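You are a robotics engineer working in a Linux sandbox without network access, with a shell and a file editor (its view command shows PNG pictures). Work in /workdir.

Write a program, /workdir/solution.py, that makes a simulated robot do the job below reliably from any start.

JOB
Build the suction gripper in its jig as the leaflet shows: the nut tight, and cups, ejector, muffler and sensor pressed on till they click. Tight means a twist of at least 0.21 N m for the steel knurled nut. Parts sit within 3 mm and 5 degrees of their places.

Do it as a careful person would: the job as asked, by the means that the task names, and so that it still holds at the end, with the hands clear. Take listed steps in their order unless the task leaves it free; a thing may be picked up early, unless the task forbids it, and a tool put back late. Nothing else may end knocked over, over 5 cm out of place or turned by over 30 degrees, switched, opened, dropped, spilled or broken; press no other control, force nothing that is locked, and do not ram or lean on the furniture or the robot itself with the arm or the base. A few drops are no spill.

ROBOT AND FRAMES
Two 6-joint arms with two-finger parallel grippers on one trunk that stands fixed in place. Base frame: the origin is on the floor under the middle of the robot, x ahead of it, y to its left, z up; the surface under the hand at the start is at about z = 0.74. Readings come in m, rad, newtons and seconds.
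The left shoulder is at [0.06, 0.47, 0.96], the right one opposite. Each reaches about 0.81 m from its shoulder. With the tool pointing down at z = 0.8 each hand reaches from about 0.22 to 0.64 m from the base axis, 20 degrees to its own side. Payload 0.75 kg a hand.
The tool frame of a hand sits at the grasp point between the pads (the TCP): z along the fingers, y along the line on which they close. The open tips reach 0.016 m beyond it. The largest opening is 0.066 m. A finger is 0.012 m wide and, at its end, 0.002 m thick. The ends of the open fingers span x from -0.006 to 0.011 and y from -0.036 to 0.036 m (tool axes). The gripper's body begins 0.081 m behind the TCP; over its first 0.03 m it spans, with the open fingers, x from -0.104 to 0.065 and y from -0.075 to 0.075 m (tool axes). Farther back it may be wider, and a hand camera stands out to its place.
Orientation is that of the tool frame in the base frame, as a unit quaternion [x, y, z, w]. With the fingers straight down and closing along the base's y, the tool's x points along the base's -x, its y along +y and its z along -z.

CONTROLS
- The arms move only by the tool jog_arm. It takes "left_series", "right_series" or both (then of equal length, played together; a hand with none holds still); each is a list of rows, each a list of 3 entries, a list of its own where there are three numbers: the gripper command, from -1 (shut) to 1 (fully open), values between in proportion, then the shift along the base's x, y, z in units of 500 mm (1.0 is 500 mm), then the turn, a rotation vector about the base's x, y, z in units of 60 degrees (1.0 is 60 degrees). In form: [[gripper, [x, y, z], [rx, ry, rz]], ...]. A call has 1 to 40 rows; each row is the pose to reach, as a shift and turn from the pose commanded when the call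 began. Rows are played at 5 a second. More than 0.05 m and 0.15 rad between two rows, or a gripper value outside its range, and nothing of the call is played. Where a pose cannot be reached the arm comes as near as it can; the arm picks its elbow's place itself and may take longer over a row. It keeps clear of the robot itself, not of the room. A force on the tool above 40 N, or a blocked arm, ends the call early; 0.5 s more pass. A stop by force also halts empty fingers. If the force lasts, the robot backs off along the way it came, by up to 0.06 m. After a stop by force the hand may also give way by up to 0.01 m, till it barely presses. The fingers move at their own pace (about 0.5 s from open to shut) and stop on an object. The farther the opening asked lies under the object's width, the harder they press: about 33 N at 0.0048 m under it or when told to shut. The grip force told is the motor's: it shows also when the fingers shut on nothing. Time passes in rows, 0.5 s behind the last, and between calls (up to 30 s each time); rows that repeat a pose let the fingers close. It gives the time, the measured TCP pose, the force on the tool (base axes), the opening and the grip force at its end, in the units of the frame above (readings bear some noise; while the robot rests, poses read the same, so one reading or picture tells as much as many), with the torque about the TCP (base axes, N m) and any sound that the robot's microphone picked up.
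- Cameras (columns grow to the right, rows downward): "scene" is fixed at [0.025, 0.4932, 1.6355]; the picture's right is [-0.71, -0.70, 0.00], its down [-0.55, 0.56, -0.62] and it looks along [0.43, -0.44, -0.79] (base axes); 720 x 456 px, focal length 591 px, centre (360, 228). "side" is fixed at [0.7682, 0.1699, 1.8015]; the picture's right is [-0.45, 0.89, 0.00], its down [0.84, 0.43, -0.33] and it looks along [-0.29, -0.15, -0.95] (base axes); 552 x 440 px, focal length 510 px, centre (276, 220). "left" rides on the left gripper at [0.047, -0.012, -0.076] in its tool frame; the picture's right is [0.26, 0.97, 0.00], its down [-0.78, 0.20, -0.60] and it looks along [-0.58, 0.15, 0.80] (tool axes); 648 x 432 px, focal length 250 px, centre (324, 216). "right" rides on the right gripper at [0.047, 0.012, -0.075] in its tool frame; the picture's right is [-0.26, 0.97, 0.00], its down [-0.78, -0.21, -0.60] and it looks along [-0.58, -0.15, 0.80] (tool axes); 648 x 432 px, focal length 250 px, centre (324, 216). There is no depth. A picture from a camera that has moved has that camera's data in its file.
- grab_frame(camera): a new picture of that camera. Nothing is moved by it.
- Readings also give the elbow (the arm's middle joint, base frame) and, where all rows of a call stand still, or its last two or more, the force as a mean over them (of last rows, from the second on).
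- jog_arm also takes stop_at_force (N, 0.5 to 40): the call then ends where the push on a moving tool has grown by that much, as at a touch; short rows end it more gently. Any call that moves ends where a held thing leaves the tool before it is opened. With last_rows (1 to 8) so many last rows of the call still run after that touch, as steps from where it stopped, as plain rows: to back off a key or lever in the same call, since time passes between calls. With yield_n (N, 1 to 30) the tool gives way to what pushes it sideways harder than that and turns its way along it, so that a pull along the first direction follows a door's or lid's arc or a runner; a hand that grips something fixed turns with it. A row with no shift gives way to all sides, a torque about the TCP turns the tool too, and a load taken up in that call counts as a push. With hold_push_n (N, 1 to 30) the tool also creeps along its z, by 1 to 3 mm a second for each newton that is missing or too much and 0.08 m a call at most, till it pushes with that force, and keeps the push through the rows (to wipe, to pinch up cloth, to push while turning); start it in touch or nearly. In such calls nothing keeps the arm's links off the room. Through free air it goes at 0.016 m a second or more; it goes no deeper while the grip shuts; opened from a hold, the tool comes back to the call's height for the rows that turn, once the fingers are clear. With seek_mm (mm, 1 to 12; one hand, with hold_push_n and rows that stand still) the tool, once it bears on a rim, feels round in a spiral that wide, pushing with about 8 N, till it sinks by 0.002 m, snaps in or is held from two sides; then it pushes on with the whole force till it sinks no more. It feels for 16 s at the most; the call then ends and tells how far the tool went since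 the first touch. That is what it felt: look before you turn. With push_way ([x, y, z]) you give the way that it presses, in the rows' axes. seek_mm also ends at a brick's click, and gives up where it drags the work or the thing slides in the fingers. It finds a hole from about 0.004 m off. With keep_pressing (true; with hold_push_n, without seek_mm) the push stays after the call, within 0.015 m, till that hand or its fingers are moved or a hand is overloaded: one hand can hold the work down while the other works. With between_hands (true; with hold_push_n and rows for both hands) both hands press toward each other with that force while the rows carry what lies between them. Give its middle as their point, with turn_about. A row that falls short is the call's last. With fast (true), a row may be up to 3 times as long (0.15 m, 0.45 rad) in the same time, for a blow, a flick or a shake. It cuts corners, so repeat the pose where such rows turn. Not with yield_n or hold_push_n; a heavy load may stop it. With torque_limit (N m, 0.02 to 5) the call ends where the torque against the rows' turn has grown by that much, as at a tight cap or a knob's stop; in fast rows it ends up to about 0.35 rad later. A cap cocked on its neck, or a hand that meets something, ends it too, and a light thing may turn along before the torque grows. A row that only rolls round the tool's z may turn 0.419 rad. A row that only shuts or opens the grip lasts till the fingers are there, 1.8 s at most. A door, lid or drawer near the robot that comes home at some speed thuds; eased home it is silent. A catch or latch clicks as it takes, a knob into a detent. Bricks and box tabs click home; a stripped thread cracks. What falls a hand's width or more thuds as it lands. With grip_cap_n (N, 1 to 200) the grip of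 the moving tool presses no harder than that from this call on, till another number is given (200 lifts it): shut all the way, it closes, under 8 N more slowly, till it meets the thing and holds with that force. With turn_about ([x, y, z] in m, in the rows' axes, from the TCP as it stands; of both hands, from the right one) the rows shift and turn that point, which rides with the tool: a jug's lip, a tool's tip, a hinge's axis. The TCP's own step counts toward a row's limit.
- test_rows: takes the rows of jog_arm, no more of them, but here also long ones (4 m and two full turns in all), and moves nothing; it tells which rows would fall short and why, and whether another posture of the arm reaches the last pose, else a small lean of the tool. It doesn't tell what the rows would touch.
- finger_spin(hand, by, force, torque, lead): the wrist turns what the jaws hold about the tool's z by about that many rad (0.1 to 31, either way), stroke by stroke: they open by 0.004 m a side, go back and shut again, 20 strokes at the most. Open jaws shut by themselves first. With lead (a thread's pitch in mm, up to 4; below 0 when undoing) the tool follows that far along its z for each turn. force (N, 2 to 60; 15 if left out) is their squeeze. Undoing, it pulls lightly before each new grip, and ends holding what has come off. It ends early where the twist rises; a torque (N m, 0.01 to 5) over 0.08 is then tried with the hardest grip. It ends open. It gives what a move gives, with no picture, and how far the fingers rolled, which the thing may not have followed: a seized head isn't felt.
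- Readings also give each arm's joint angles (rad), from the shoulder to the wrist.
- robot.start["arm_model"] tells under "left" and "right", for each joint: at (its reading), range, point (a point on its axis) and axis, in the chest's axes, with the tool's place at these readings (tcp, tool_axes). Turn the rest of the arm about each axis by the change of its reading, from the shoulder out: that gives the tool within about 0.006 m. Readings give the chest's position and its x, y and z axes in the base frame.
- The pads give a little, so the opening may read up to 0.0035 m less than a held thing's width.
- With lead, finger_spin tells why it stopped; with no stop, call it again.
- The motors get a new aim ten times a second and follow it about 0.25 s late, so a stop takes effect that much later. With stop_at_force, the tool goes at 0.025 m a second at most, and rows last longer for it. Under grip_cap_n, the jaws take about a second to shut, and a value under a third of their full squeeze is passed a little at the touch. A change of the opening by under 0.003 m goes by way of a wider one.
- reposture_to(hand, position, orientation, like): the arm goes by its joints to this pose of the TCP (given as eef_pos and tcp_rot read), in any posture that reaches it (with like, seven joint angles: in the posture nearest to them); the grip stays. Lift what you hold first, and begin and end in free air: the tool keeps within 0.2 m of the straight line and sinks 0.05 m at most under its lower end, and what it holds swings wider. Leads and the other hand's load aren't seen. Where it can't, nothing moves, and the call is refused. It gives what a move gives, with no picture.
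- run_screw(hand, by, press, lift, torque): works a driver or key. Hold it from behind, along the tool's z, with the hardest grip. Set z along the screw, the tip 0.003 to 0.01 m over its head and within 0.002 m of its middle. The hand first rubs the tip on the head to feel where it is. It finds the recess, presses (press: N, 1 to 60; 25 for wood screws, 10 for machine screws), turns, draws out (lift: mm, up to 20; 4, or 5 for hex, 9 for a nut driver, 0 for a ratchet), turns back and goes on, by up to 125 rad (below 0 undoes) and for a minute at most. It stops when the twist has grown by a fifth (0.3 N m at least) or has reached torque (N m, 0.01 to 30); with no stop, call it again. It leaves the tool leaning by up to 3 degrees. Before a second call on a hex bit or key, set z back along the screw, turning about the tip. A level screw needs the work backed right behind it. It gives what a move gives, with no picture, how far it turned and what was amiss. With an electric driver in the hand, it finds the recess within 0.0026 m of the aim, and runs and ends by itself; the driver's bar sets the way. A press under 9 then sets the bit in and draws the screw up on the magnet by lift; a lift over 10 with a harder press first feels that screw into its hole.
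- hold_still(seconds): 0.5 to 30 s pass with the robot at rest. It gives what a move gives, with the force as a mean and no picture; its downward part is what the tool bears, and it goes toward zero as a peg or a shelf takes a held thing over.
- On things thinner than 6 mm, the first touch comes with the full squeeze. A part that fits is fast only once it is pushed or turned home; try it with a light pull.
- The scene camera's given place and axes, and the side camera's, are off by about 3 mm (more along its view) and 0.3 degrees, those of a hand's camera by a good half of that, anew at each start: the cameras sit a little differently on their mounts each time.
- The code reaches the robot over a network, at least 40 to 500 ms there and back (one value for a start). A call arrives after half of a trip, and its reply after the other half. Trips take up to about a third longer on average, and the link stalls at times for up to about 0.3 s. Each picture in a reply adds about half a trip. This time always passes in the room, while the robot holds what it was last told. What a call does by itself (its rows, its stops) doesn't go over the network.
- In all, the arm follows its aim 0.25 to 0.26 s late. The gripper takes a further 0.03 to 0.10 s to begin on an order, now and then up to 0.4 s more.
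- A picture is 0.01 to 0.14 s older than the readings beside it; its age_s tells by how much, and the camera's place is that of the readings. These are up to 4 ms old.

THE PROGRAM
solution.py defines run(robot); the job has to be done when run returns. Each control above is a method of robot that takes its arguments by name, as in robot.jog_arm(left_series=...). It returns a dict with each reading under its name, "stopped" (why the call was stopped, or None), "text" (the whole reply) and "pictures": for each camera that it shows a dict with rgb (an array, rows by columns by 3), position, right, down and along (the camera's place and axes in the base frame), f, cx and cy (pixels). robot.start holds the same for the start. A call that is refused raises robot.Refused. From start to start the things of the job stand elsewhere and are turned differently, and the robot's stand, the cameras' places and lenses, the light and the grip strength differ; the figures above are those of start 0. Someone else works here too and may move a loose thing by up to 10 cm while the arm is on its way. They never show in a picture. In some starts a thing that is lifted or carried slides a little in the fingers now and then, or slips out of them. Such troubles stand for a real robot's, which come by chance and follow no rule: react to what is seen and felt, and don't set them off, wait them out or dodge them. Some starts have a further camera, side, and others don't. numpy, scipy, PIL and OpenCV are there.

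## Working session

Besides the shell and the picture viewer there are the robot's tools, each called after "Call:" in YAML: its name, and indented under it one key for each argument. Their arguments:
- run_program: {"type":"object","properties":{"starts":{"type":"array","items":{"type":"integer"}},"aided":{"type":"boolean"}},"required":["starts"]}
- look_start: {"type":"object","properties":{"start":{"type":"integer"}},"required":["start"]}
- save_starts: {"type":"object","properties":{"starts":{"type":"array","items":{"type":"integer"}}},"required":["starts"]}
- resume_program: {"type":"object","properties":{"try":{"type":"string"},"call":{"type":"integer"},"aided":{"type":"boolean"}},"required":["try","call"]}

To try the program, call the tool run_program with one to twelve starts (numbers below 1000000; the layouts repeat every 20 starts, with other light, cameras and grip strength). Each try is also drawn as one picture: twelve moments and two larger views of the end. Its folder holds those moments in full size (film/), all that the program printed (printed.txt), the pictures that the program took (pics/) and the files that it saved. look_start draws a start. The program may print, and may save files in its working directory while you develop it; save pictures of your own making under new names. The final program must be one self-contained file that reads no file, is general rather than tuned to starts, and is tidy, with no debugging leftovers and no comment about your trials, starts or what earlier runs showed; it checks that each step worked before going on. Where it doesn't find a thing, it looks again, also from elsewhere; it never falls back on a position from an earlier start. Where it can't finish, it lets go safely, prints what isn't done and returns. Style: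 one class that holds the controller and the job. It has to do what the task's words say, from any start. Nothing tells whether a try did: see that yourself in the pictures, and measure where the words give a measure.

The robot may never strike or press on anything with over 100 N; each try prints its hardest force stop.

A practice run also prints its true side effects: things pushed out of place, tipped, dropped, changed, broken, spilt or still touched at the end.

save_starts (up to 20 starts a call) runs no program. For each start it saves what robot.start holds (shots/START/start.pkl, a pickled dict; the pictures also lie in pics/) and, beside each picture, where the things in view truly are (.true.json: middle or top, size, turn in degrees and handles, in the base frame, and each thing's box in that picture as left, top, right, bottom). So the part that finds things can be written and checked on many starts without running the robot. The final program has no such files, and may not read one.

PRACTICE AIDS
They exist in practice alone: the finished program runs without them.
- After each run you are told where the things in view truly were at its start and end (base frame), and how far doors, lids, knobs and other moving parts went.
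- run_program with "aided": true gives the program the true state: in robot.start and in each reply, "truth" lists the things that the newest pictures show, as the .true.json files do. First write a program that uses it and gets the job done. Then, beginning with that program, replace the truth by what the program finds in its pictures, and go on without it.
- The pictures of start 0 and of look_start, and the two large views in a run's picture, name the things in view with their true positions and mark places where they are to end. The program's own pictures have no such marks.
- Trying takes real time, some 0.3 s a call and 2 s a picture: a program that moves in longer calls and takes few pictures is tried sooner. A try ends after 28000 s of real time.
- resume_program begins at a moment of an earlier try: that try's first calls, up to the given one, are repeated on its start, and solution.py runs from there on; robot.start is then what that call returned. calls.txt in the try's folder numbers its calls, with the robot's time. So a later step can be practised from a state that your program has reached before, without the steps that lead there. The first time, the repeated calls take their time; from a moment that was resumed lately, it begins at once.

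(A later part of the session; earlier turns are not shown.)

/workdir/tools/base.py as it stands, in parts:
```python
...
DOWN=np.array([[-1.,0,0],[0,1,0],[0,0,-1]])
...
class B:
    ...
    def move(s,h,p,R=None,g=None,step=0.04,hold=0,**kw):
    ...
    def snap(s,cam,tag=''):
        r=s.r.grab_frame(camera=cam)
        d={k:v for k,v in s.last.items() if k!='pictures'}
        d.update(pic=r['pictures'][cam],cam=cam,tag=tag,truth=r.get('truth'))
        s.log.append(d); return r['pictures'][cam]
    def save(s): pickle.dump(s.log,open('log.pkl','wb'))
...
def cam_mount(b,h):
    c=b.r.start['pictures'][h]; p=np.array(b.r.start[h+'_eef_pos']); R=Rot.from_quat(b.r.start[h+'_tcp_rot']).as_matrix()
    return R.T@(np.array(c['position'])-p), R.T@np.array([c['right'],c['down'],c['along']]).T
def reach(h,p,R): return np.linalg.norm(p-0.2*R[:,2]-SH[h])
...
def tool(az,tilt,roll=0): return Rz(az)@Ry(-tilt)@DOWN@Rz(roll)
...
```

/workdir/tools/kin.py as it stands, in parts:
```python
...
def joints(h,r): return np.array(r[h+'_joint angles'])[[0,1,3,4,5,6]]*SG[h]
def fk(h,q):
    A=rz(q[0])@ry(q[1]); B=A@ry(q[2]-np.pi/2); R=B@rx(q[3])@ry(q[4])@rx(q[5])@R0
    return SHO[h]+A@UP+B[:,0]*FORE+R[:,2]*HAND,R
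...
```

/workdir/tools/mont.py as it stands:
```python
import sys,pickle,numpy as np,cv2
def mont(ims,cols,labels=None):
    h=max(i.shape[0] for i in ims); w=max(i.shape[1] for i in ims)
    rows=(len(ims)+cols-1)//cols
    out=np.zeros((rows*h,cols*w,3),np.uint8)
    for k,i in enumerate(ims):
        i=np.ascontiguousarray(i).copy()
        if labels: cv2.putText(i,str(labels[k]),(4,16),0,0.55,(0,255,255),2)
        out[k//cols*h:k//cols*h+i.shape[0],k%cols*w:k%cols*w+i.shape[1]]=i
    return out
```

Call:
run_program:
  starts: [0,1]
  aided: true

```text
start 0: the program ran to its end; ended at 210 s after 202 calls; force stops 0; side effects: none; picture: runs/006_start0/film.png
truly, at the start (base frame, m): round tool flange middle [0.415, -0.173, 0.767], turned -69.0 degrees; orange gripper frame middle [0.606, -0.197, 0.761], turned -93.0 degrees; steel cup stem middle [0.594, 0.439, 0.779], turned -90.0 degrees; red spring sleeve middle [0.534, 0.439, 0.758], turned -90.0 degrees; steel cup stem middle [0.595, 0.384, 0.779], turned -90.0 degrees; red spring sleeve middle [0.535, 0.384, 0.758], turned -90.0 degrees; steel cup stem middle [0.595, 0.329, 0.779], turned -90.0 degrees; red spring sleeve middle [0.535, 0.329, 0.758], turned -90.0 degrees; steel cup stem middle [0.596, 0.274, 0.779], turned -90.0 degrees; red spring sleeve middle [0.536, 0.274, 0.758], turned -90.0 degrees; blue suction cup middle [0.474, 0.438, 0.764], turned -90.0 degrees; blue suction cup middle [0.475, 0.383, 0.764], turned -90.0 degrees; blue suction cup middle [0.475, 0.328, 0.764], turned -90.0 degrees; blue suction cup middle [0.476, 0.273, 0.764], turned -90.0 degrees; steel knurled nut middle [0.403, -0.247, 0.747], turned -90.0 degrees; black vacuum ejector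 middle [0.464, -0.295, 0.752], turned -112.0 degrees
truly, at the end (base frame, m): round tool flange middle [0.415, -0.173, 0.767], turned -69.0 degrees; orange gripper frame middle [0.606, -0.197, 0.761], turned -93.0 degrees; steel cup stem middle [0.594, 0.439, 0.779], turned -90.0 degrees; red spring sleeve middle [0.534, 0.439, 0.758], turned -90.0 degrees; steel cup stem middle [0.595, 0.384, 0.779], turned -90.0 degrees; red spring sleeve middle [0.535, 0.384, 0.758], turned -90.0 degrees; steel cup stem middle [0.595, 0.329, 0.779], turned -90.0 degrees; red spring sleeve middle [0.535, 0.329, 0.758], turned -90.0 degrees; steel cup stem middle [0.596, 0.274, 0.779], turned -90.0 degrees; red spring sleeve middle [0.536, 0.274, 0.758], turned -90.0 degrees; blue suction cup middle [0.474, 0.438, 0.764], turned -90.0 degrees; blue suction cup middle [0.475, 0.383, 0.764], turned -90.0 degrees; blue suction cup middle [0.475, 0.328, 0.764], turned -90.0 degrees; blue suction cup middle [0.476, 0.273, 0.764], turned -90.0 degrees; steel knurled nut middle [0.403, -0.247, 0.747], turned -90.0 degrees; black vacuum ejector middle [0.464, -0.295, 0.752], turned -112.0 degrees
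left cmd [0.3  0.45 1.  ] err mm [ 3.  -3.2  2.2] rot [-0.46  0.12 -0.23] None F [10.8, -1.8, 2.9] []
right cmd [ 0.3 -0.4  1. ] err mm [0.3 1.4 5.3] rot [0.69 0.69 0.11] None F [9.9, 3.3, 3.4] []
right cmd [ 0.46 -0.03  0.88] err mm [-2.8 -5.6  2.6] rot [0.56 0.92 0.04] None F [-13.0, -14.8, -1.0] []
right cmd [ 0.3  -0.42  1.  ] err mm [2.  2.  4.9] rot [0.92 0.11 0.  ] None F [10.6, 2.5, 1.4] []
left cmd [0.47 0.08 0.88] err mm [-2.7  6.3 -1. ] rot [-0.01  0.9   0.06] None F [-12.3, 12.7, 0.5] []
left cmd [0.3  0.42 1.  ] err mm [ 2.6 -1.3  2.8] rot [-0.57  0.   -0.23] None F [10.1, -2.3, 2.3] []

start 1: the program ran to its end; ended at 208 s after 202 calls; force stops 0; side effects: none; picture: runs/006_start1/film.png
truly, at the start (base frame, m): round tool flange middle [0.401, -0.138, 0.767], turned -86.0 degrees; orange gripper frame middle [0.625, -0.195, 0.761], turned -100.0 degrees; steel cup stem middle [0.563, 0.404, 0.779], turned -91.0 degrees; red spring sleeve middle [0.503, 0.405, 0.758], turned -91.0 degrees; steel cup stem middle [0.561, 0.349, 0.779], turned -91.0 degrees; red spring sleeve middle [0.501, 0.35, 0.758], turned -91.0 degrees; steel cup stem middle [0.56, 0.294, 0.779], turned -91.0 degrees; red spring sleeve middle [0.5, 0.295, 0.758], turned -91.0 degrees; steel cup stem middle [0.558, 0.239, 0.779], turned -91.0 degrees; red spring sleeve middle [0.498, 0.24, 0.758], turned -91.0 degrees; blue suction cup middle [0.443, 0.407, 0.764], turned -91.0 degrees; blue suction cup middle [0.441, 0.352, 0.764], turned -91.0 degrees; blue suction cup middle [0.44, 0.297, 0.764], turned -91.0 degrees; blue suction cup middle [0.439, 0.242, 0.764], turned -91.0 degrees; steel knurled nut middle [0.403, -0.248, 0.747], turned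 -81.0 degrees; black vacuum ejector middle [0.431, -0.309, 0.752], turned -128.0 degrees
truly, at the end (base frame, m): round tool flange middle [0.401, -0.138, 0.767], turned -86.0 degrees; orange gripper frame middle [0.625, -0.195, 0.761], turned -100.0 degrees; steel cup stem middle [0.563, 0.404, 0.779], turned -91.0 degrees; red spring sleeve middle [0.503, 0.405, 0.758], turned -91.0 degrees; steel cup stem middle [0.561, 0.349, 0.779], turned -91.0 degrees; red spring sleeve middle [0.501, 0.35, 0.758], turned -91.0 degrees; steel cup stem middle [0.56, 0.294, 0.779], turned -91.0 degrees; red spring sleeve middle [0.5, 0.295, 0.758], turned -91.0 degrees; steel cup stem middle [0.558, 0.239, 0.779], turned -91.0 degrees; red spring sleeve middle [0.498, 0.24, 0.758], turned -91.0 degrees; blue suction cup middle [0.443, 0.407, 0.764], turned -91.0 degrees; blue suction cup middle [0.441, 0.352, 0.764], turned -91.0 degrees; blue suction cup middle [0.44, 0.297, 0.764], turned -91.0 degrees; blue suction cup middle [0.439, 0.242, 0.764], turned -91.0 degrees; steel knurled nut middle [0.403, -0.248, 0.747], turned -81.0 degrees; black vacuum ejector middle [0.431, -0.309, 0.752], turned -128.0 degrees
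left cmd [0.3  0.45 1.  ] err mm [ 2.6 -2.3  3.6] rot [-0.46  0.12 -0.11] None F [10.1, -1.4, 2.5] []
right cmd [ 0.3 -0.4  1. ] err mm [0.  2.  4.2] rot [0.46 0.57 0.11] None F [8.7, 3.2, 4.6] []
right cmd [ 0.46 -0.03  0.88] err mm [-3.9 -3.8 -1.6] rot [0.31 0.94 0.01] None F [-12.6, -14.3, -1.2] []
right cmd [ 0.3  -0.42  1.  ] err mm [0.9 3.2 5.1] rot [0.8  0.   0.34] None F [8.5, 1.9, 2.3] []
left cmd [0.47 0.08 0.88] err mm [-2.8  4.7  1.4] rot [-0.28  0.88  0.14] None F [-12.1, 11.3, -0.3] []
left cmd [0.3  0.42 1.  ] err mm [ 5.5 -4.1  3.9] rot [-0.46  0.23 -0.23] None F [8.9, -3.1, 2.7] []
```

```bash
cd /workdir; cat > tools/plot.py <<'E'
import numpy as np,cv2
COL=[(255,0,0),(0,0,255),(0,160,0),(0,140,255),(200,0,200),(160,160,0),(0,0,0),(120,120,120)]
def plot(series,title='',w=400,h=260,line=True):
    im=np.full((h,w,3),255,np.uint8)
    X=np.concatenate([np.asarray(s[0],float) for s in series]);Y=np.concatenate([np.asarray(s[1],float) for s in series])
    x0,x1,y0,y1=np.nanmin(X),np.nanmax(X)+1e-9,np.nanmin(Y),np.nanmax(Y)+1e-9
    f=lambda x,y:(int(45+(x-x0)/(x1-x0)*(w-55)),int(h-20-(y-y0)/(y1-y0)*(h-40)))
    for t in np.linspace(0,1,5):
        y=y0+t*(y1-y0);x=x0+t*(x1-x0)
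        cv2.line(im,f(x0,y),f(x1,y),(225,225,225));cv2.putText(im,'%.3g'%y,(1,f(x0,y)[1]+4),0,0.36,(0,0,0))
        cv2.line(im,f(x,y0),f(x,y1),(225,225,225));cv2.putText(im,'%.3g'%x,(f(x,y0)[0]-18,h-5),0,0.36,(0,0,0))
    for k,s in enumerate(series):
        P=[f(x,y) for x,y in zip(s[0],s[1]) if np.isfinite(x+y)]
        if line: cv2.polylines(im,[np.array(P)],False,COL[k%8],1,cv2.LINE_AA)
        for p in P: cv2.circle(im,p,2,COL[k%8],-1)
    cv2.putText(im,title,(50,13),0,0.45,(0,0,0));return im
E
python3 -c "
import sys; sys.path.insert(0,'tools')
from kin import *; from plot import *; from mont import *
np.set_printoptions(linewidth=200,suppress=True)
S=[[] for _ in range(6)]
for s in (0,1):
    rec=pickle.load(open(f'runs/006_start{s}/rec.pkl','rb'))
    for h in('right','left'):
        R=[r for r in rec if r[0]==h and r[1]=='ramp']
        C=np.array([r[2] for r in R]);Q=np.array([joints(h,r[3]) for r in R])
        for j in range(6): S[j].append(((C[:,j]-C[0,j])*1e3,(Q[:,j]-C[:,j])*1e3))
        if s==0 and h=='right':
          print(C[0])
          for r in rec:
            if r[0]==h and r[1]!='ramp': print(r[1],r[3]['clock'],((joints(h,r[3])-r[2])*1e3).round(0),r[3][h+'_force'],r[3][h+'_moment'])
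          print(np.diff([r[3]['clock'] for r in R])[:10])
cv2.imwrite('v/a.png',mont([plot(S[j],f'j{j} read-cmd vs cmd') for j in range(6)],3))
"
```

```text
[ 0.83915613  0.69766264  1.1565687  -0.02277737  0.93888349  0.06397752]
step 61.5 [-11. -28.  45.  27.  -4. -31.] [-10.7, -14.3, 1.1] [-0.35, 0.15, 0.09]
creep 62.6 [-10. -24.  40.  29.  -4. -31.] [-11.2, -14.2, 1.3] [-0.24, 0.14, 0.07]
creep 63.7 [-10. -22.  38.  29.  -4. -31.] [-9.8, -14.1, 1.6] [-0.24, 0.08, 0.05]
creep 65.3 [-10. -22.  38.  29.  -6. -29.] [-8.8, -11.6, 1.0] [-0.22, 0.06, 0.08]
creep 66.9 [-10. -22.  37.  29.  -6. -29.] [-7.4, -10.4, 1.3] [-0.22, 0.05, 0.06]
creep 69.5 [-10. -21.  35.  29.  -6. -29.] [-5.9, -8.9, 2.4] [-0.15, 0.05, 0.08]
creep 74.0 [-10. -21.  33.  29.  -6. -29.] [-4.4, -7.7, 1.8] [-0.15, 0.04, 0.09]
creep 82.6 [ -8. -17.  33.  29.  -7. -29.] [-3.5, -3.9, 2.2] [-0.07, 0.03, 0.08]
step 83.6 [ -5.  25.  14.  33.  -7. -24.] [13.8, 14.5, -3.1] [0.33, -0.19, -0.07]
creep 84.7 [ -6.  21.  18.  33.  -4. -26.] [11.1, 13.0, -4.3] [0.27, -0.13, -0.08]
creep 85.8 [ -6.  21.  18.  33.  -4. -26.] [10.8, 12.5, -4.5] [0.24, -0.12, -0.07]
creep 87.4 [ -6.  21.  19.  33.  -4. -26.] [9.6, 11.1, -3.7] [0.23, -0.06, -0.07]
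creep 89.0 [ -6.  19.  19.  33.  -4. -26.] [9.3, 10.9, -4.4] [0.21, -0.08, -0.07]
creep 91.6 [ -6.  18.  21.  33.  -4. -26.] [7.4, 9.4, -4.8] [0.19, -0.01, -0.04]
creep 96.2 [ -8.  16.  21.  33.  -2. -26.] [6.7, 8.1, -4.3] [0.16, -0.07, -0.06]
creep 104.8 [ -8.  12.  21.  32.  -2. -26.] [4.8, 6.5, -3.7] [0.11, 0.0, -0.04]
[1.  0.7 0.8 1.  1.  0.7 1.  0.8 0.8 0.9]
```

View /workdir/v/a.png

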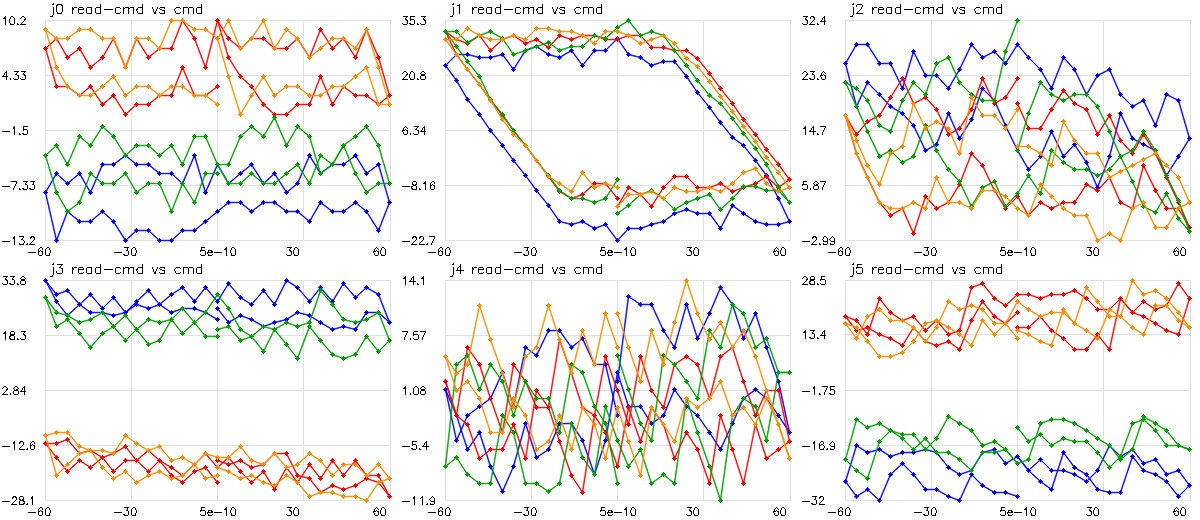

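```bash
cd /workdir; python3 -c "
import sys; sys.path.insert(0,'tools')
from kin import *; from plot import *; from mont import *
np.set_printoptions(linewidth=200,suppress=True)
rec=pickle.load(open(f'runs/006_start0/rec.pkl','rb'))
h='right'
R=[r for r in rec if r[0]==h and r[1]=='ramp']
for a,b in list(zip(R[:-1],R[1:]))[14:44]:
    pa,Ra=fk(h,a[2]);pb,Rb=fk(h,b[2])
    print(((b[2]-a[2])*1e3).round(0)[:2],((joints(h,b[3])-joints(h,a[3]))*1e3).round(0),((pb-pa)*1e3).round(1),((np.array(b[3][h+'_eef_pos'])-a[3][h+'_eef_pos'])*1e3).round(1),b[3][h+'_force'],b[3][h+'_moment'],round(b[3]['clock']-a[3]['clock'],1))
"
```

```text
[4. 4.] [ 7.  5. -7.  1.  2.  7.] [-1.5  3.  -0.7] [-2.   3.4 -0.6] [-12.6, -16.9, -0.7] [0.21, -0.26, -0.01] 1.0
[-4. -4.] [ 0.  2. -3.  4.  1.  0.] [ 1.5 -3.   0.7] [-0.2  0.5 -0.3] [5.0, 5.0, 3.1] [-0.1, 0.15, -0.03] 0.9
[-4. -4.] [-5.  2.  8. -2.  0. -5.] [ 1.5 -3.   0.7] [ 0.6 -3.3 -3.3] [6.1, 8.6, 1.9] [-0.32, 0.19, 0.03] 0.8
[-4. -4.] [-2.  0.  2. -7.  6.  0.] [ 1.5 -3.   0.7] [ 1.3 -2.9 -0.8] [0.1, 2.1, -0.2] [0.34, -0.18, -0.04] 0.8
[-4. -4.] [-5.  0.  2.  0.  0. -5.] [ 1.4 -3.1  0.7] [ 1.9 -2.4 -0.8] [6.7, 9.4, 0.1] [0.2, -0.19, -0.03] 0.9
[-4. -4.] [-4. -2.  3. -9.  1.  0.] [ 1.4 -3.1  0.7] [ 1.4 -3.  -1.6] [5.3, 6.3, -1.3] [0.29, -0.14, -0.05] 0.9
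[-4. -4.] [-5.  0.  2.  0.  7. -6.] [ 1.4 -3.1  0.7] [ 1.7 -3.4 -0.9] [8.5, 10.1, -1.6] [0.22, -0.25, -0.05] 0.8
[-4. -4.] [-2.  0.  0. -8.  9. -1.] [ 1.4 -3.1  0.7] [ 1.  -3.2 -0.5] [8.6, 9.7, -1.8] [0.32, -0.19, -0.07] 1.0
[-4. -4.] [ -7.   0.   5.   0.   0. -11.] [ 1.4 -3.1  0.7] [ 2.4 -3.2 -1.5] [9.4, 13.0, -2.1] [0.21, -0.27, -0.03] 0.8
[-4. -4.] [-5.  0.  9. -2.  5. -7.] [ 1.4 -3.1  0.7] [ 0.2 -5.  -3.4] [8.2, 9.8, -4.3] [0.28, -0.2, -0.03] 0.9
[-4. -4.] [ -2.   0.   0. -11.   7.  -2.] [ 1.3 -3.1  0.7] [ 0.6 -2.5 -0.4] [12.5, 15.1, -3.5] [0.35, -0.21, -0.04] 0.9
[-4. -4.] [-5. -4.  7.  0.  4. -3.] [ 1.3 -3.1  0.7] [ 1.5 -4.  -0.8] [9.6, 9.5, -5.0] [0.3, -0.19, -0.09] 0.8
[-4. -4.] [-2. -5.  9. -8.  2. -4.] [ 1.3 -3.1  0.7] [ 0.2 -3.7 -0.1] [15.4, 16.7, -2.5] [-0.21, 0.26, 0.02] 0.8
[-4. -4.] [-5. -2.  2. -2.  0. -1.] [ 1.3 -3.1  0.7] [ 1.8 -1.7  0.3] [13.0, 15.3, -5.2] [0.22, -0.14, -0.06] 1.0
[-4. -4.] [-5. -3.  0.  0.  8. -7.] [ 1.3 -3.2  0.7] [ 1.3 -3.2  1.5] [11.7, 14.5, -4.7] [0.26, -0.25, 0.0] 0.8
[-4. -4.] [-2.  0.  0. -9. 12.  0.] [ 1.2 -3.2  0.7] [ 0.8 -3.5 -0.4] [10.1, 9.6, -5.4] [0.33, -0.16, -0.03] 0.8
[-4. -4.] [-7. -7.  1.  0.  0. -6.] [ 1.2 -3.2  0.7] [ 2.6 -2.6  2.7] [14.4, 16.4, -4.3] [0.17, -0.14, -0.04] 1.0
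[-4. -4.] [ 0. -4.  6. -8.  4.  0.] [ 1.2 -3.2  0.7] [ 0.6 -2.8  0.8] [14.7, 15.8, -4.2] [0.35, -0.21, -0.06] 0.7
[-4. -4.] [-7. -8.  8.  0.  2. -5.] [ 1.2 -3.2  0.7] [ 1.5 -3.9  1.4] [15.0, 16.1, -3.4] [0.13, -0.08, -0.05] 0.8
[-4. -4.] [-3.  0.  0. -6.  5. -9.] [ 1.2 -3.2  0.7] [ 0.8 -2.4  0.2] [8.3, 9.7, -4.2] [0.32, -0.23, -0.1] 1.0
[-4. -4.] [-4. -6.  6. -7.  7. -5.] [ 1.2 -3.2  0.7] [ 1.  -3.7  1.1] [10.0, 10.4, -5.1] [0.34, -0.21, -0.01] 0.8
[-4. -4.] [-3. -3.  1.  0.  2. -2.] [ 1.1 -3.2  0.7] [ 1.6 -2.1  1.4] [14.3, 15.5, -4.0] [0.18, -0.14, 0.0] 0.8
[-4. -4.] [-4. -2.  0. -7.  3.  0.] [ 1.1 -3.2  0.7] [ 1.1 -2.6  0.5] [13.8, 15.8, -3.1] [0.35, -0.2, -0.05] 0.9
[-4. -4.] [-3. -5.  9. -7.  2. -3.] [ 1.1 -3.2  0.7] [ 1.  -3.8  0.2] [14.1, 15.5, -3.8] [0.36, -0.19, 0.0] 0.8
[-4. -4.] [-5. -9. 11.  0.  2. -5.] [ 1.1 -3.2  0.7] [ 0.5 -4.3  0.8] [9.6, 10.8, -4.4] [0.23, -0.24, -0.03] 0.8
[-4. -4.] [-4.  0.  0. -7.  7. -4.] [ 1.1 -3.2  0.7] [ 1.5 -2.9  0.2] [13.6, 15.3, -3.6] [0.05, 0.04, 0.0] 1.0
[-4. -4.] [-7. -5.  3.  0.  7. -5.] [ 1.  -3.2  0.7] [ 0.8 -4.3  0.6] [6.5, 8.6, -5.5] [0.23, -0.31, -0.01] 0.8
[-4. -4.] [-2. -4.  3. -7.  5. -2.] [ 1.  -3.3  0.7] [ 0.5 -2.3  1.6] [9.4, 10.4, -5.1] [0.31, -0.18, -0.06] 0.7
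[-4. -4.] [-5. -3.  0.  0.  3. -5.] [ 1.  -3.3  0.7] [ 2.1 -2.8  1.2] [13.1, 13.3, -4.3] [0.26, -0.19, -0.01] 1.0
[-4. -4.] [-3. -4.  7. -5.  2. -2.] [ 1.  -3.3  0.7] [ 0.8 -2.9  0.5] [14.2, 15.7, -2.9] [0.26, -0.14, -0.04] 0.8
```

```bash
cd /workdir
mkdir -p src; cat > src/a_head.py <<'E'
"""Builds the suction gripper in its jig, in the order of the leaflet.

The arms are soft and their readings are off by degrees, so every grasp and every insertion is steered by the
hand's own camera: models of the jig and the parts are fitted to the edges in its pictures.
"""
from types import SimpleNamespace

import cv2
import numpy as np
from scipy.spatial import ConvexHull
from scipy.spatial.transform import Rotation

MM = 1e-3
DEG = np.pi / 180
UP = np.array([0.0, 0.0, 1.0])


# ---------------------------------------------------------------- poses (4 x 4 matrices)

def rot_x(a):
    return np.array([[1, 0, 0], [0, np.cos(a), -np.sin(a)], [0, np.sin(a), np.cos(a)]])


def rot_y(a):
    return np.array([[np.cos(a), 0, np.sin(a)], [0, 1, 0], [-np.sin(a), 0, np.cos(a)]])


def rot_z(a):
    return np.array([[np.cos(a), -np.sin(a), 0], [np.sin(a), np.cos(a), 0], [0, 0, 1]])


def pose(position=(0, 0, 0), axes=None):
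    T = np.eye(4)
    T[:3, 3] = position
    if axes is not None:
        T[:3, :3] = axes
    return T


def upright(position, yaw=0.0):
    return pose(position, rot_z(yaw))


def inverse(T):
    return pose(-T[:3, :3].T @ T[:3, 3], T[:3, :3].T)


def moved(T, points):
    return np.asarray(points) @ T[:3, :3].T + T[:3, 3]


def shifted(T, shift):
    return pose(T[:3, 3] + shift, T[:3, :3])


def rotation_vector(R):
    return Rotation.from_matrix(R).as_rotvec()


def twist_pose(twist):
    return pose(twist[:3], Rotation.from_rotvec(twist[3:]).as_matrix())


def twist_between(A, B):
    """Shift and turn from pose A to pose B, in A's axes."""
    D = inverse(A) @ B
    return np.r_[D[:3, 3], rotation_vector(D[:3, :3])]


def yaw_of(T):
    return np.arctan2(T[1, 0] - T[0, 1], T[0, 0] + T[1, 1])


def lean_of(T):
    return np.arccos(np.clip(T[2, 2], -1, 1))


def wrapped(angle, period=2 * np.pi):
    return (angle + period / 2) % period - period / 2


def unit(v):
    return v / (np.linalg.norm(v, axis=-1, keepdims=True) + 1e-12)


def spread(shift_mm, turn_deg):
    """Covariance of a pose from its standard deviations: one number or three for each."""
    return np.diag(np.r_[np.ones(3) * shift_mm * MM, np.ones(3) * turn_deg * DEG] ** 2)
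E
cat > src/c_vision.py <<'E'


# ---------------------------------------------------------------- convex solids, given in mm

COLOURS = {
    "mat": (62, 90, 90), "plate": (100, 100, 106), "black": (26, 26, 32), "tray": (56, 54, 58),
    "orange": (160, 76, 38), "red": (140, 40, 45), "blue": (50, 95, 150), "yellow": (165, 140, 50),
    "white": (200, 200, 195), "alloy": (118, 118, 118), "steel": (110, 110, 110), "hole": (40, 40, 40),
    "room": (120, 130, 130), "finger": (40, 40, 45),
}
STUFF = {name: k for k, name in enumerate(COLOURS)}
RGB = np.array(list(COLOURS.values()), float)
VIVID = np.isin(list(COLOURS), ["orange", "red", "blue", "yellow"])
FICKLE = np.isin(list(COLOURS), ["steel", "hole", "room"])


def solid(corners, stuff, points=(), steps=(), lathe=None):
    """A convex solid with samples of its sharp edges; a turned one also has an outline that moves with the view."""
    corners = np.asarray(corners, float) * MM
    planes = np.unique(ConvexHull(corners).equations.round(7), axis=0)
    middle = (corners.min(0) + corners.max(0)) / 2
    return SimpleNamespace(planes=planes, corners=corners, middle=middle, stuff=STUFF[stuff], lathe=lathe,
                           radius=np.linalg.norm(corners - middle, axis=1).max(),
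                           points=np.reshape(points, (-1, 3)) * MM, steps=np.reshape(steps, (-1, 3)) * MM)


def block(x, y, z, stuff):
    """A box between the given limits; a thin one is a mark, with only its upper outline."""
    ring = [(x[0], y[0]), (x[1], y[0]), (x[1], y[1]), (x[0], y[1])]
    low, high = ([np.array([*c, level], float) for c in ring] for level in z)
    lines = [(high[k], high[k - 1]) for k in range(4)]
    if z[1] - z[0] > 1:
        lines += [(low[k], low[k - 1]) for k in range(4)] + list(zip(low, high))
    points, steps = [], []
    for a, b in lines:
        count = int(np.ceil(np.linalg.norm(b - a) ** 0.75 - 1e-6))
        points += [a + (b - a) * (k + 0.5) / count for k in range(count)]
        steps += [(b - a) / count] * count
    return solid(low + high, stuff, points, steps)


def turned(profile, stuff, at=(0, 0), rims=True):
    """Solids turned about z from a profile of (height, radius) pairs."""
    solids = []
    for (z0, r0), (z1, r1) in zip(profile, profile[1:]):
        if z1 <= z0:
            continue
        angles = np.arange(24) * np.pi / 12
        corners = [(at[0] + r * np.cos(a), at[1] + r * np.sin(a), z) for z, r in ((z0, r0), (z1, r1)) for a in angles]
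        points, steps = [], []
        for z, r in ([(z0, r0), (z1, r1)] if z1 - z0 > 0.5 else [(z1, r1)]) if rims else []:
            count = 8 * int(np.ceil(r ** 0.6 + 0.3))
            for a in (np.arange(count) + 0.5) * 2 * np.pi / count:
                points.append((at[0] + r * np.cos(a), at[1] + r * np.sin(a), z))
                steps.append(np.array([-np.sin(a), np.cos(a), 0]) * 2 * np.pi * r / count)
        lathe = np.array([*at, z0, r0, z1, r1]) * MM if z1 - z0 > 0.9 else None
        solids.append(solid(corners, stuff, points, steps, lathe))
    return solids


def disc(radius, z, stuff, at=(0, 0)):
    """A round mark or the mouth of a hole, on a face at height z."""
    return turned([(z - 0.1, radius), (z + 0.1, radius)], stuff, at)


def outline(lathe, eye):
    """Samples of the two lines along which a cone's side turns away from the eye."""
    x, y, z0, r0, z1, r1 = lathe
    across = np.hypot(eye[0] - x, eye[1] - y) + 1e-9
    ratio = (r0 + (r1 - r0) * (eye[2] - z0) / (z1 - z0)) / across
    if abs(ratio) >= 1:
        return np.zeros((0, 3)), np.zeros((0, 3))
    count = int(np.ceil((z1 - z0) / (1.2 * MM) - 1e-6))
    points, steps = [], []
    for angle in np.arctan2(eye[1] - y, eye[0] - x) + np.arccos(ratio) * np.array([1, -1]):
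        a = np.array([x + r0 * np.cos(angle), y + r0 * np.sin(angle), z0])
        b = np.array([x + r1 * np.cos(angle), y + r1 * np.sin(angle), z1])
        points.append(a + (b - a) * ((np.arange(count) + 0.5) / count)[:, None])
        steps.append(np.tile((b - a) / count, (count, 1)))
    return np.vstack(points), np.vstack(steps)


# ---------------------------------------------------------------- bodies and views

def body(shape, T, cov=None, parent=None, name=""):
    """Solids at a pose T in their parent's axes (or the room's), which is uncertain by cov in their own."""
    return SimpleNamespace(shape=shape, T=T, cov=cov, parent=parent, name=name)


def placed(thing):
    return thing.T if thing.parent is None else placed(thing.parent) @ thing.T


def rides_on(thing, other):
    return thing is not None and (thing is other or rides_on(thing.parent, other))


def make_view(picture, camera):
    image = picture["rgb"].astype(np.float32)
    return SimpleNamespace(image=image, camera=camera, f=picture["f"], slopes={},
                           centre=np.array([picture["cx"], picture["cy"]]) - 0.5,
                           light=cv2.GaussianBlur(image.mean(2), (0, 0), 3.0) + 0.25 * float(image.mean()))


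def project(view, points):
    local = moved(inverse(placed(view.camera)), points)
    depth = np.maximum(local[..., 2:], 1e-4)
    return view.centre + view.f * local[..., :2] / depth, depth[..., 0]


def sight_lines(view, pixels):
    local = np.c_[(np.reshape(pixels, (-1, 2)) - view.centre) / view.f, np.ones(np.size(pixels) // 2)]
    return unit(local) @ placed(view.camera)[:3, :3].T


def on_level(view, pixels, z):
    eye, lines = placed(view.camera)[:3, 3], sight_lines(view, pixels)
    return eye + lines * ((z - eye[2]) / np.minimum(lines[:, 2], -1e-3))[:, None]


def inside(view, pixels, margin=4):
    height, width = view.image.shape[:2]
    return np.all((pixels > margin) & (pixels < [width - 1 - margin, height - 1 - margin]), axis=-1)


def sample(image, pixels):
    grid = pixels.astype(np.float32)
    grid = grid if grid.ndim == 3 else grid[:, None]
    values = cv2.remap(image, grid, None, cv2.INTER_LINEAR, borderMode=cv2.BORDER_REPLICATE)
    return values if pixels.ndim == 3 else values[:, 0]


def cast(eye, lines, bodies):
    """Distance, stuff and surface normal of what each sight line meets first."""
    depth, normal = np.full(len(lines), np.inf), np.tile(UP, (len(lines), 1))
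    near_mat = (lines[:, 2] < 0) & (np.hypot(lines[:, 0], lines[:, 1]) * (eye[2] - 0.74) < -0.22 * lines[:, 2])
    stuff = np.where(near_mat | (lines[:, 2] < -0.5), STUFF["mat"], STUFF["room"])
    for thing in bodies:
        T = placed(thing)
        origin, local = moved(inverse(T), eye), lines @ T[:3, :3]
        for part in thing.shape:
            offset = part.middle - origin
            near = np.flatnonzero(offset @ offset - (local @ offset) ** 2 < part.radius ** 2)
            if len(near) == 0:
                continue
            slope = local[near] @ part.planes[:, :3].T
            reach = -(part.planes[:, :3] @ origin + part.planes[:, 3]) / np.where(slope == 0, 1e-12, slope)
            entries = np.where(slope < 0, reach, -np.inf)
            entry = entries.max(1)
            hit = (entry > 0) & (entry < np.where(slope >= 0, reach, np.inf).min(1)) & (entry < depth[near])
            depth[near[hit]], stuff[near[hit]] = entry[hit], part.stuff
            normal[near[hit]] = part.planes[entries[hit].argmax(1), :3] @ T[:3, :3].T
    return depth, stuff, normal


def edge_pixels(view, edges):
    """Where the edge samples lie in the room and in the picture, their normals there, and their lengths."""
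    points, ends = np.empty((2, len(edges.points), 3))
    for k, thing in enumerate(edges.bodies):
        own, T = edges.owner == k, placed(thing)
        points[own], ends[own] = moved(T, edges.points[own]), moved(T, edges.points[own] + 0.1 * edges.steps[own])
    pixels = project(view, points)[0]
    along = (project(view, ends)[0] - pixels) * 10
    return points, pixels, unit(along)[:, ::-1] * [1, -1], np.linalg.norm(along, axis=1)


def keep_edges(edges, chosen):
    for key, value in vars(edges).items():
        if isinstance(value, np.ndarray):
            setattr(edges, key, value[chosen])


def visible_edges(view, bodies, others):
    """The edges of the bodies that should show, each with the change of colour to expect across it."""
    eye = placed(view.camera)[:3, 3]
    found = []
    for k, thing in enumerate(bodies):
        local_eye = moved(inverse(placed(thing)), eye)
        for part in thing.shape:
            found.append((part.points, part.steps, k))
            if part.lathe is not None:
                found.append((*outline(part.lathe, local_eye), k))
    edges = SimpleNamespace(bodies=bodies, points=np.vstack([f[0] for f in found]),
                            steps=np.vstack([f[1] for f in found]),
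                            owner=np.concatenate([np.full(len(f[0]), f[2]) for f in found]))
    points, pixels, _, _ = edge_pixels(view, edges)
    keep_edges(edges, inside(view, pixels) & (project(view, points)[1] > 0.02))
    scene = list(bodies) + [b for b in others if not any(b is own for own in bodies)]
    points = edge_pixels(view, edges)[0]
    keep_edges(edges, cast(eye, unit(points - eye), scene)[0] > np.linalg.norm(points - eye, axis=1) - 0.8 * MM)
    points, pixels, normals, lengths = edge_pixels(view, edges)
    sides = [cast(eye, sight_lines(view, pixels + side * normals), scene) for side in (-0.9, 0.9, -2.5, 2.5)]
    (depth_a, a, normal_a), (depth_b, b, normal_b) = sides[:2]
    crease = (np.sum(normal_a * normal_b, 1) < 0.6) | (np.abs(np.minimum(depth_a, 9) - np.minimum(depth_b, 9)) > 0.012)
    change = RGB[b] - RGB[a]
    vivid = VIVID[a] | VIVID[b]
    change -= change.mean(1, keepdims=True) * np.where(vivid | (np.abs(change.mean(1)) < 42), 0.92, 0.0)[:, None]
    grey_pair = ~vivid & (np.ptp(change, axis=1) < 10) & (np.abs(change.mean(1)) < 10)
    darkest = (a == STUFF["black"]) | (b == STUFF["black"])
    change[darkest & ~vivid] = np.where(a == STUFF["black"], 1.0, -1.0)[darkest & ~vivid, None]
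    edges.signed = (a != b) & (vivid | darkest | ~(FICKLE[a] | FICKLE[b] | grey_pair))
    edges.filter = np.where(edges.signed[:, None], unit(change), 3 ** -0.5)
    crowded = (sides[2][1] != a) | (sides[3][1] != b)
    edges.weight = np.minimum(lengths / 3, 1) * np.where(a == b, 0.3, 1) * np.where(crowded, 0.4, 1)
    edges.outer = a != b
    by_finger = np.any([side[1] == STUFF["finger"] for side in sides], axis=0)
    keep_edges(edges, ((a != b) | (crease & (a != STUFF["black"]))) & ~by_finger)
    return edges


def contrast(edges, slopes, light):
    """How strongly the colour slopes (samples x places x rgb) look like the expected edges."""
    along = np.einsum("npc,nc->np", slopes, edges.filter)
    return np.where(edges.signed[:, None], along, np.linalg.norm(slopes, axis=2)) / light


def pixel_jacobian(view, edges, points, free):
    """How the samples move in the picture (samples x 2 x 6 per free body) as the free bodies shift and turn."""
    C = placed(view.camera)
    local = moved(inverse(C), points)
    lens = np.zeros((len(points), 2, 3))
    lens[:, 0, 0] = lens[:, 1, 1] = 1
    lens[:, :, 2] = -local[:, :2] / local[:, 2:]
    lens = (lens * (view.f / local[:, 2])[:, None, None]) @ C[:3, :3].T
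    blocks = []
    for thing in free:
        T = placed(thing)
        sign = np.array([rides_on(b, thing) for b in edges.bodies], float)[edges.owner] - rides_on(view.camera, thing)
        shift = lens @ T[:3, :3] * sign[:, None, None]
        blocks += [shift, np.cross(moved(inverse(T), points)[:, None], shift)]
    return np.concatenate(blocks, axis=2)


def nearest_edges(view, edges, pixels, normals, doubt):
    """For each sample the offset (pixels, along its normal) and strength of the likeliest edge in the picture."""
    span = int(np.clip(np.ceil(2.5 * doubt.max()), 3, 14))
    offsets = np.arange(-span - 1, span + 1.1, 0.5)
    places = pixels[:, None] + offsets[:, None] * normals[:, None]
    sideways = normals[:, None, ::-1] * [1, -1]
    profile = sum(sample(view.image, places + k * sideways) for k in (-1, 0, 1)) / 3
    strength = contrast(edges, (profile[:, 3:] - profile[:, :-3]) / 1.5, sample(view.light, pixels)[:, None])
    strength = (strength[:, 1:] + strength[:, :-1]) / 2
    before, here, after, offsets = strength[:, :-2], strength[:, 1:-1], strength[:, 2:], offsets[3:-3]
    merit = np.where((here >= before) & (here > after) & (here > 0), np.abs(here) ** 0.7, 0)
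    merit = merit * np.exp(-0.5 * (offsets / doubt[:, None]) ** 2)
    rows, best = np.arange(len(pixels)), merit.argmax(1)
    before, here, after = before[rows, best], here[rows, best], after[rows, best]
    fine = np.clip(0.25 * (before - after) / np.minimum(before - 2 * here + after, -1e-9), -0.25, 0.25)
    return offsets[best] + fine, np.where(merit[rows, best] > 0, here, 0)


def prior_information(free):
    information = np.zeros((6 * len(free),) * 2)
    for k, thing in enumerate(free):
        information[6 * k:6 * k + 6, 6 * k:6 * k + 6] = np.linalg.inv(thing.cov + 1e-13 * np.eye(6))
    return information


def refine(sightings, free, priors, doubts):
    """Pulls the free bodies to where their edges lie on those of the pictures; gives the joint covariance."""
    prior = prior_information(free)
    for doubt in doubts:
        hessian = prior.copy()
        pull = prior @ np.concatenate([twist_between(b.T, T) for b, T in zip(free, priors)])
        for view, edges in sightings:
            if len(edges.points) == 0:
                continue
            points, pixels, normals, _ = edge_pixels(view, edges)
            offset, strength = nearest_edges(view, edges, pixels, normals, np.full(len(pixels), doubt + 0.6))
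            clear = strength ** 2 / (strength ** 2 + 0.035 ** 2) * inside(view, pixels, 2)
            weight = edges.weight * clear / (1 + (offset / doubt) ** 2) / max(1.2, doubt) ** 2
            J = np.einsum("nk,nkj->nj", normals, pixel_jacobian(view, edges, points, free))
            hessian += J.T @ (J * weight[:, None])
            pull += J.T @ (weight * offset)
            edges.offset, edges.match = offset, clear * np.exp(-0.5 * (offset / 0.9) ** 2)
        step = np.linalg.solve(hessian, pull)
        for k, thing in enumerate(free):
            thing.T = thing.T @ twist_pose(step[6 * k:6 * k + 6])
    return np.linalg.inv(hessian)


def coarse_guesses(view, edges, free, count):
    """The best few steps of the free bodies, from a grid over the ways in which their edges may be displaced."""
    few = SimpleNamespace(**vars(edges))
    share = np.cumsum(edges.weight * np.where(edges.signed, 1, 0.5))
    keep_edges(few, np.searchsorted(share, (np.arange(220) + 0.5) / 220 * share[-1]))
    points, pixels, normals, _ = edge_pixels(view, few)
    root = np.linalg.cholesky(np.linalg.inv(prior_information(free)))
    J = pixel_jacobian(view, few, points, free) @ root
    _, sizes, ways = np.linalg.svd(np.einsum("nk,nkj->nj", normals, J) / np.sqrt(len(pixels)), full_matrices=False)
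    pitch = 1.0
    while np.prod(2 * np.floor(2.8 * sizes[:4] / pitch) + 1) > 6000:
        pitch *= 1.15
    halves = np.floor(2.8 * sizes[:4] / pitch)
    axes = [np.arange(-n, n + 1) * pitch / max(size, 1e-9) for n, size in zip(halves, sizes)]
    grid = np.stack(np.meshgrid(*axes, indexing="ij"), -1).reshape(-1, 4)
    grid = grid[np.linalg.norm(grid, axis=1) < 3.3]
    blur = round(max(0.8, 0.6 * pitch), 1)
    smooth = cv2.GaussianBlur(view.image, (0, 0), blur)
    places = pixels[:, None] + np.einsum("nkj,gj->ngk", J @ ways[:4].T, grid)
    slopes = sum(sample(cv2.Sobel(smooth, cv2.CV_32F, 1 - k, k, scale=0.125), places) * normals[:, k, None, None]
                 for k in (0, 1))
    strength = contrast(few, slopes, sample(view.light, places)) * np.hypot(blur, 1) * inside(view, places, 1)
    merit = np.tanh(np.maximum(strength, -0.02) / 0.12).mean(0) - 0.004 * np.sum(grid ** 2, 1)
    guesses = []
    while len(guesses) < count and merit.max() > -1:
        best = grid[merit.argmax()]
        guesses.append(root @ ways[:4].T @ best)
        merit[np.linalg.norm((grid - best) * sizes[:4], axis=1) < max(2.5, 1.8 * pitch)] = -1
    return guesses, pitch


def support(edges, thing=None):
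    """The share of a body's expected outline that the picture bears out, and how much of it there is."""
    weight = edges.weight * np.where(edges.outer, 1, 0.3)
    if thing is not None:
        weight = weight * np.array([b is thing for b in edges.bodies])[edges.owner]
    total = weight.sum()
    return (float(weight @ edges.match / total) if total > 0 else 0.0), float(total)


def align(view, bodies, free, others, count=4):
    """Searches the free bodies' uncertainty for the poses at which the picture shows these bodies best."""
    priors = [b.T for b in free]
    edges = visible_edges(view, bodies, others)
    if edges.weight.sum() < 4:
        return 0.0
    guesses, pitch = coarse_guesses(view, edges, free, count)
    information, results = prior_information(free), []
    for guess in guesses:
        for k, thing in enumerate(free):
            thing.T = priors[k] @ twist_pose(guess[6 * k:6 * k + 6])
        refine([(view, edges)], free, priors, np.geomspace(max(1.2, pitch), 0.7, 7))
        step = np.concatenate([twist_between(T, b.T) for b, T in zip(free, priors)])
        results.append((support(edges)[0] - 0.004 * step @ information @ step, [b.T for b in free]))
    merit, poses = max(results, key=lambda result: result[0])
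    for thing, T in zip(free, poses):
        thing.T = T
    return merit
E
cat > tools/dev.py <<'E'
import sys,pickle,json,glob
sys.path.insert(0,'/workdir/tools')
from mont import mont
from plot import plot
for _f in sorted(glob.glob('/workdir/src/[a-e]_*.py')): exec(compile(open(_f).read(),_f,'exec'))
np.set_printoptions(linewidth=200,suppress=True,precision=3)
def cam_pose(c):
    R=np.array([c['right'],c['down'],c['along']],float).T; u,_,v=np.linalg.svd(R); return pose(c['position'],u@v)
def overlay(view,edges,zoom=2,crop=None,flip=True):
    im=cv2.resize(np.clip(view.image*min(2.0,110/view.image.mean()),0,255).astype(np.uint8)[...,::-1],None,fx=zoom,fy=zoom,interpolation=cv2.INTER_CUBIC)
    for e in (edges if isinstance(edges,list) else [edges]):
        if len(e.points)==0: continue
        px=edge_pixels(view,e)[1]; m=getattr(e,'match',np.zeros(len(px)))
        for p,k,s in zip(px,m,e.signed):
            cv2.circle(im,tuple(((p+0.5)*zoom*16-8).astype(int)),12 if zoom>2 else 9,(0,255,0) if k>0.4 else ((0,0,255) if s else (255,0,255)),-1,cv2.LINE_AA,4)
    if crop is not None:
        (x,y),w,h=crop; x0=int(np.clip(x-w/2,0,view.image.shape[1]-w));y0=int(np.clip(y-h/2,0,view.image.shape[0]-h))
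        im=im[int(y0*zoom):int((y0+h)*zoom),int(x0*zoom):int((x0+w)*zoom)]
    return im[::-1,::-1] if flip else im
E
python3 -c "
exec(open('tools/dev.py').read())
L=pickle.load(open('runs/005_start0/log.pkl','rb'))
ims=[]
for i in (0,1):
    v=make_view(L[i]['pic'],body([],cam_pose(L[i]['pic'])))
    X,Y=np.meshgrid(np.arange(0.635,0.435,-0.0004),np.arange(0.17,-0.11,-0.0004),indexing='ij')
    im=sample(v.image,project(v,np.stack([X,Y,X*0+0.748],-1))[0])[...,::-1]
    im=np.clip(im*1.5,0,255).astype(np.uint8).copy()
    for k in range(0,700,25): im[:,k]=im[:,k]//4*3+60
    for k in range(0,500,25): im[k]=im[k]//4*3+60
    ims.append(im)
cv2.imwrite('v/a.png',mont(ims,2))
ims=[np.clip(L[i]['pic']['rgb'][...,::-1]*2.2,0,255).astype(np.uint8) for i in (51,55,58,61)]
for im in ims:
    for k in range(0,648,50): im[:,k]=im[:,k]//4*3+60
    for k in range(0,432,50): im[k]=im[k]//4*3+60
print([L[i]['left_opening'] for i in range(51,62)])
cv2.imwrite('v/b.png',mont(ims,2))
"
```

```text
[0.066, 0.059, 0.0531, 0.0461, 0.0404, 0.033, 0.0259, 0.0198, 0.013, 0.0061, 0.0001]
```

View /workdir/v/a.png

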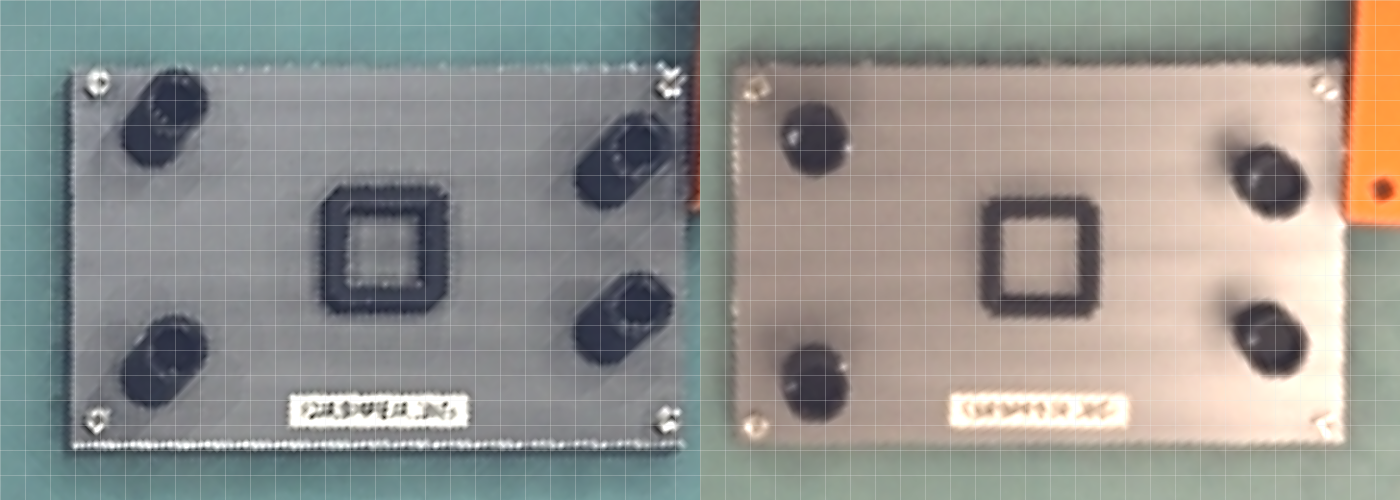

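View /workdir/v/b.png

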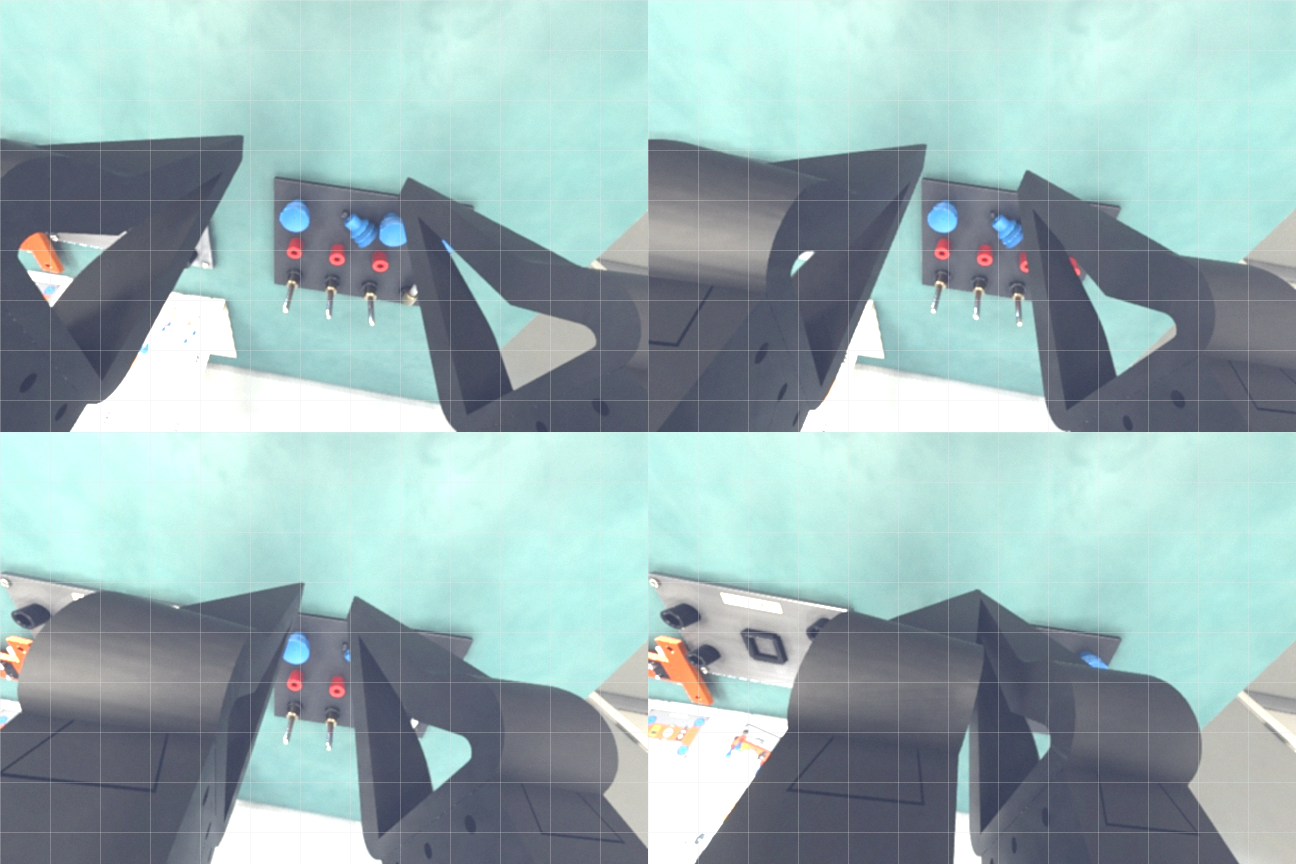

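```bash
cd /workdir; cat > exp1.py <<'E'
def run(robot):
    b=B(robot)
    for h,y in(('left',0.30),('right',-0.32)):
        r=robot.reposture_to(hand=h,position=[0.33,y,0.9],orientation=list(Rot.from_matrix(tool(0,0)).as_quat())); b.last=r
        b.cmd[h]=[np.array([0.33,y,0.9]),tool(0,0)]; print(r['text'][:400])
    for h,p,az in(('left',[0.36,0.50,0.80],-10),('right',[0.33,-0.45,0.80],10)):
        b.move(h,np.array(p)+[0,0,0.1],tool(az,-5)); b.move(h,p,tool(az,-5))
        for g in (1,0.6,0.2,-0.1,-0.4,-0.7,-1):
            b.move(h,b.cmd[h][0],g=float(g),hold=2); b.snap(h,'fing')
        b.move(h,np.array(p)+[0,0,0.12],g=1.)
    b.move('right',[0.36,-0.08,0.86],tool(0,0),g=0.)
    b.move('left',[0.36,0.13,0.97],tool(-80,30)); b.snap('left','side')
    b.move('right',[0.36,-0.08,0.86],tool(90,0)); b.snap('left','side')
    b.move('right',[0.36,-0.08,0.86],tool(-60,0)); b.snap('left','side')
    b.save()
E
cat tools/base.py tools/kin.py exp1.py > solution.py
```

```text
(no output)
```

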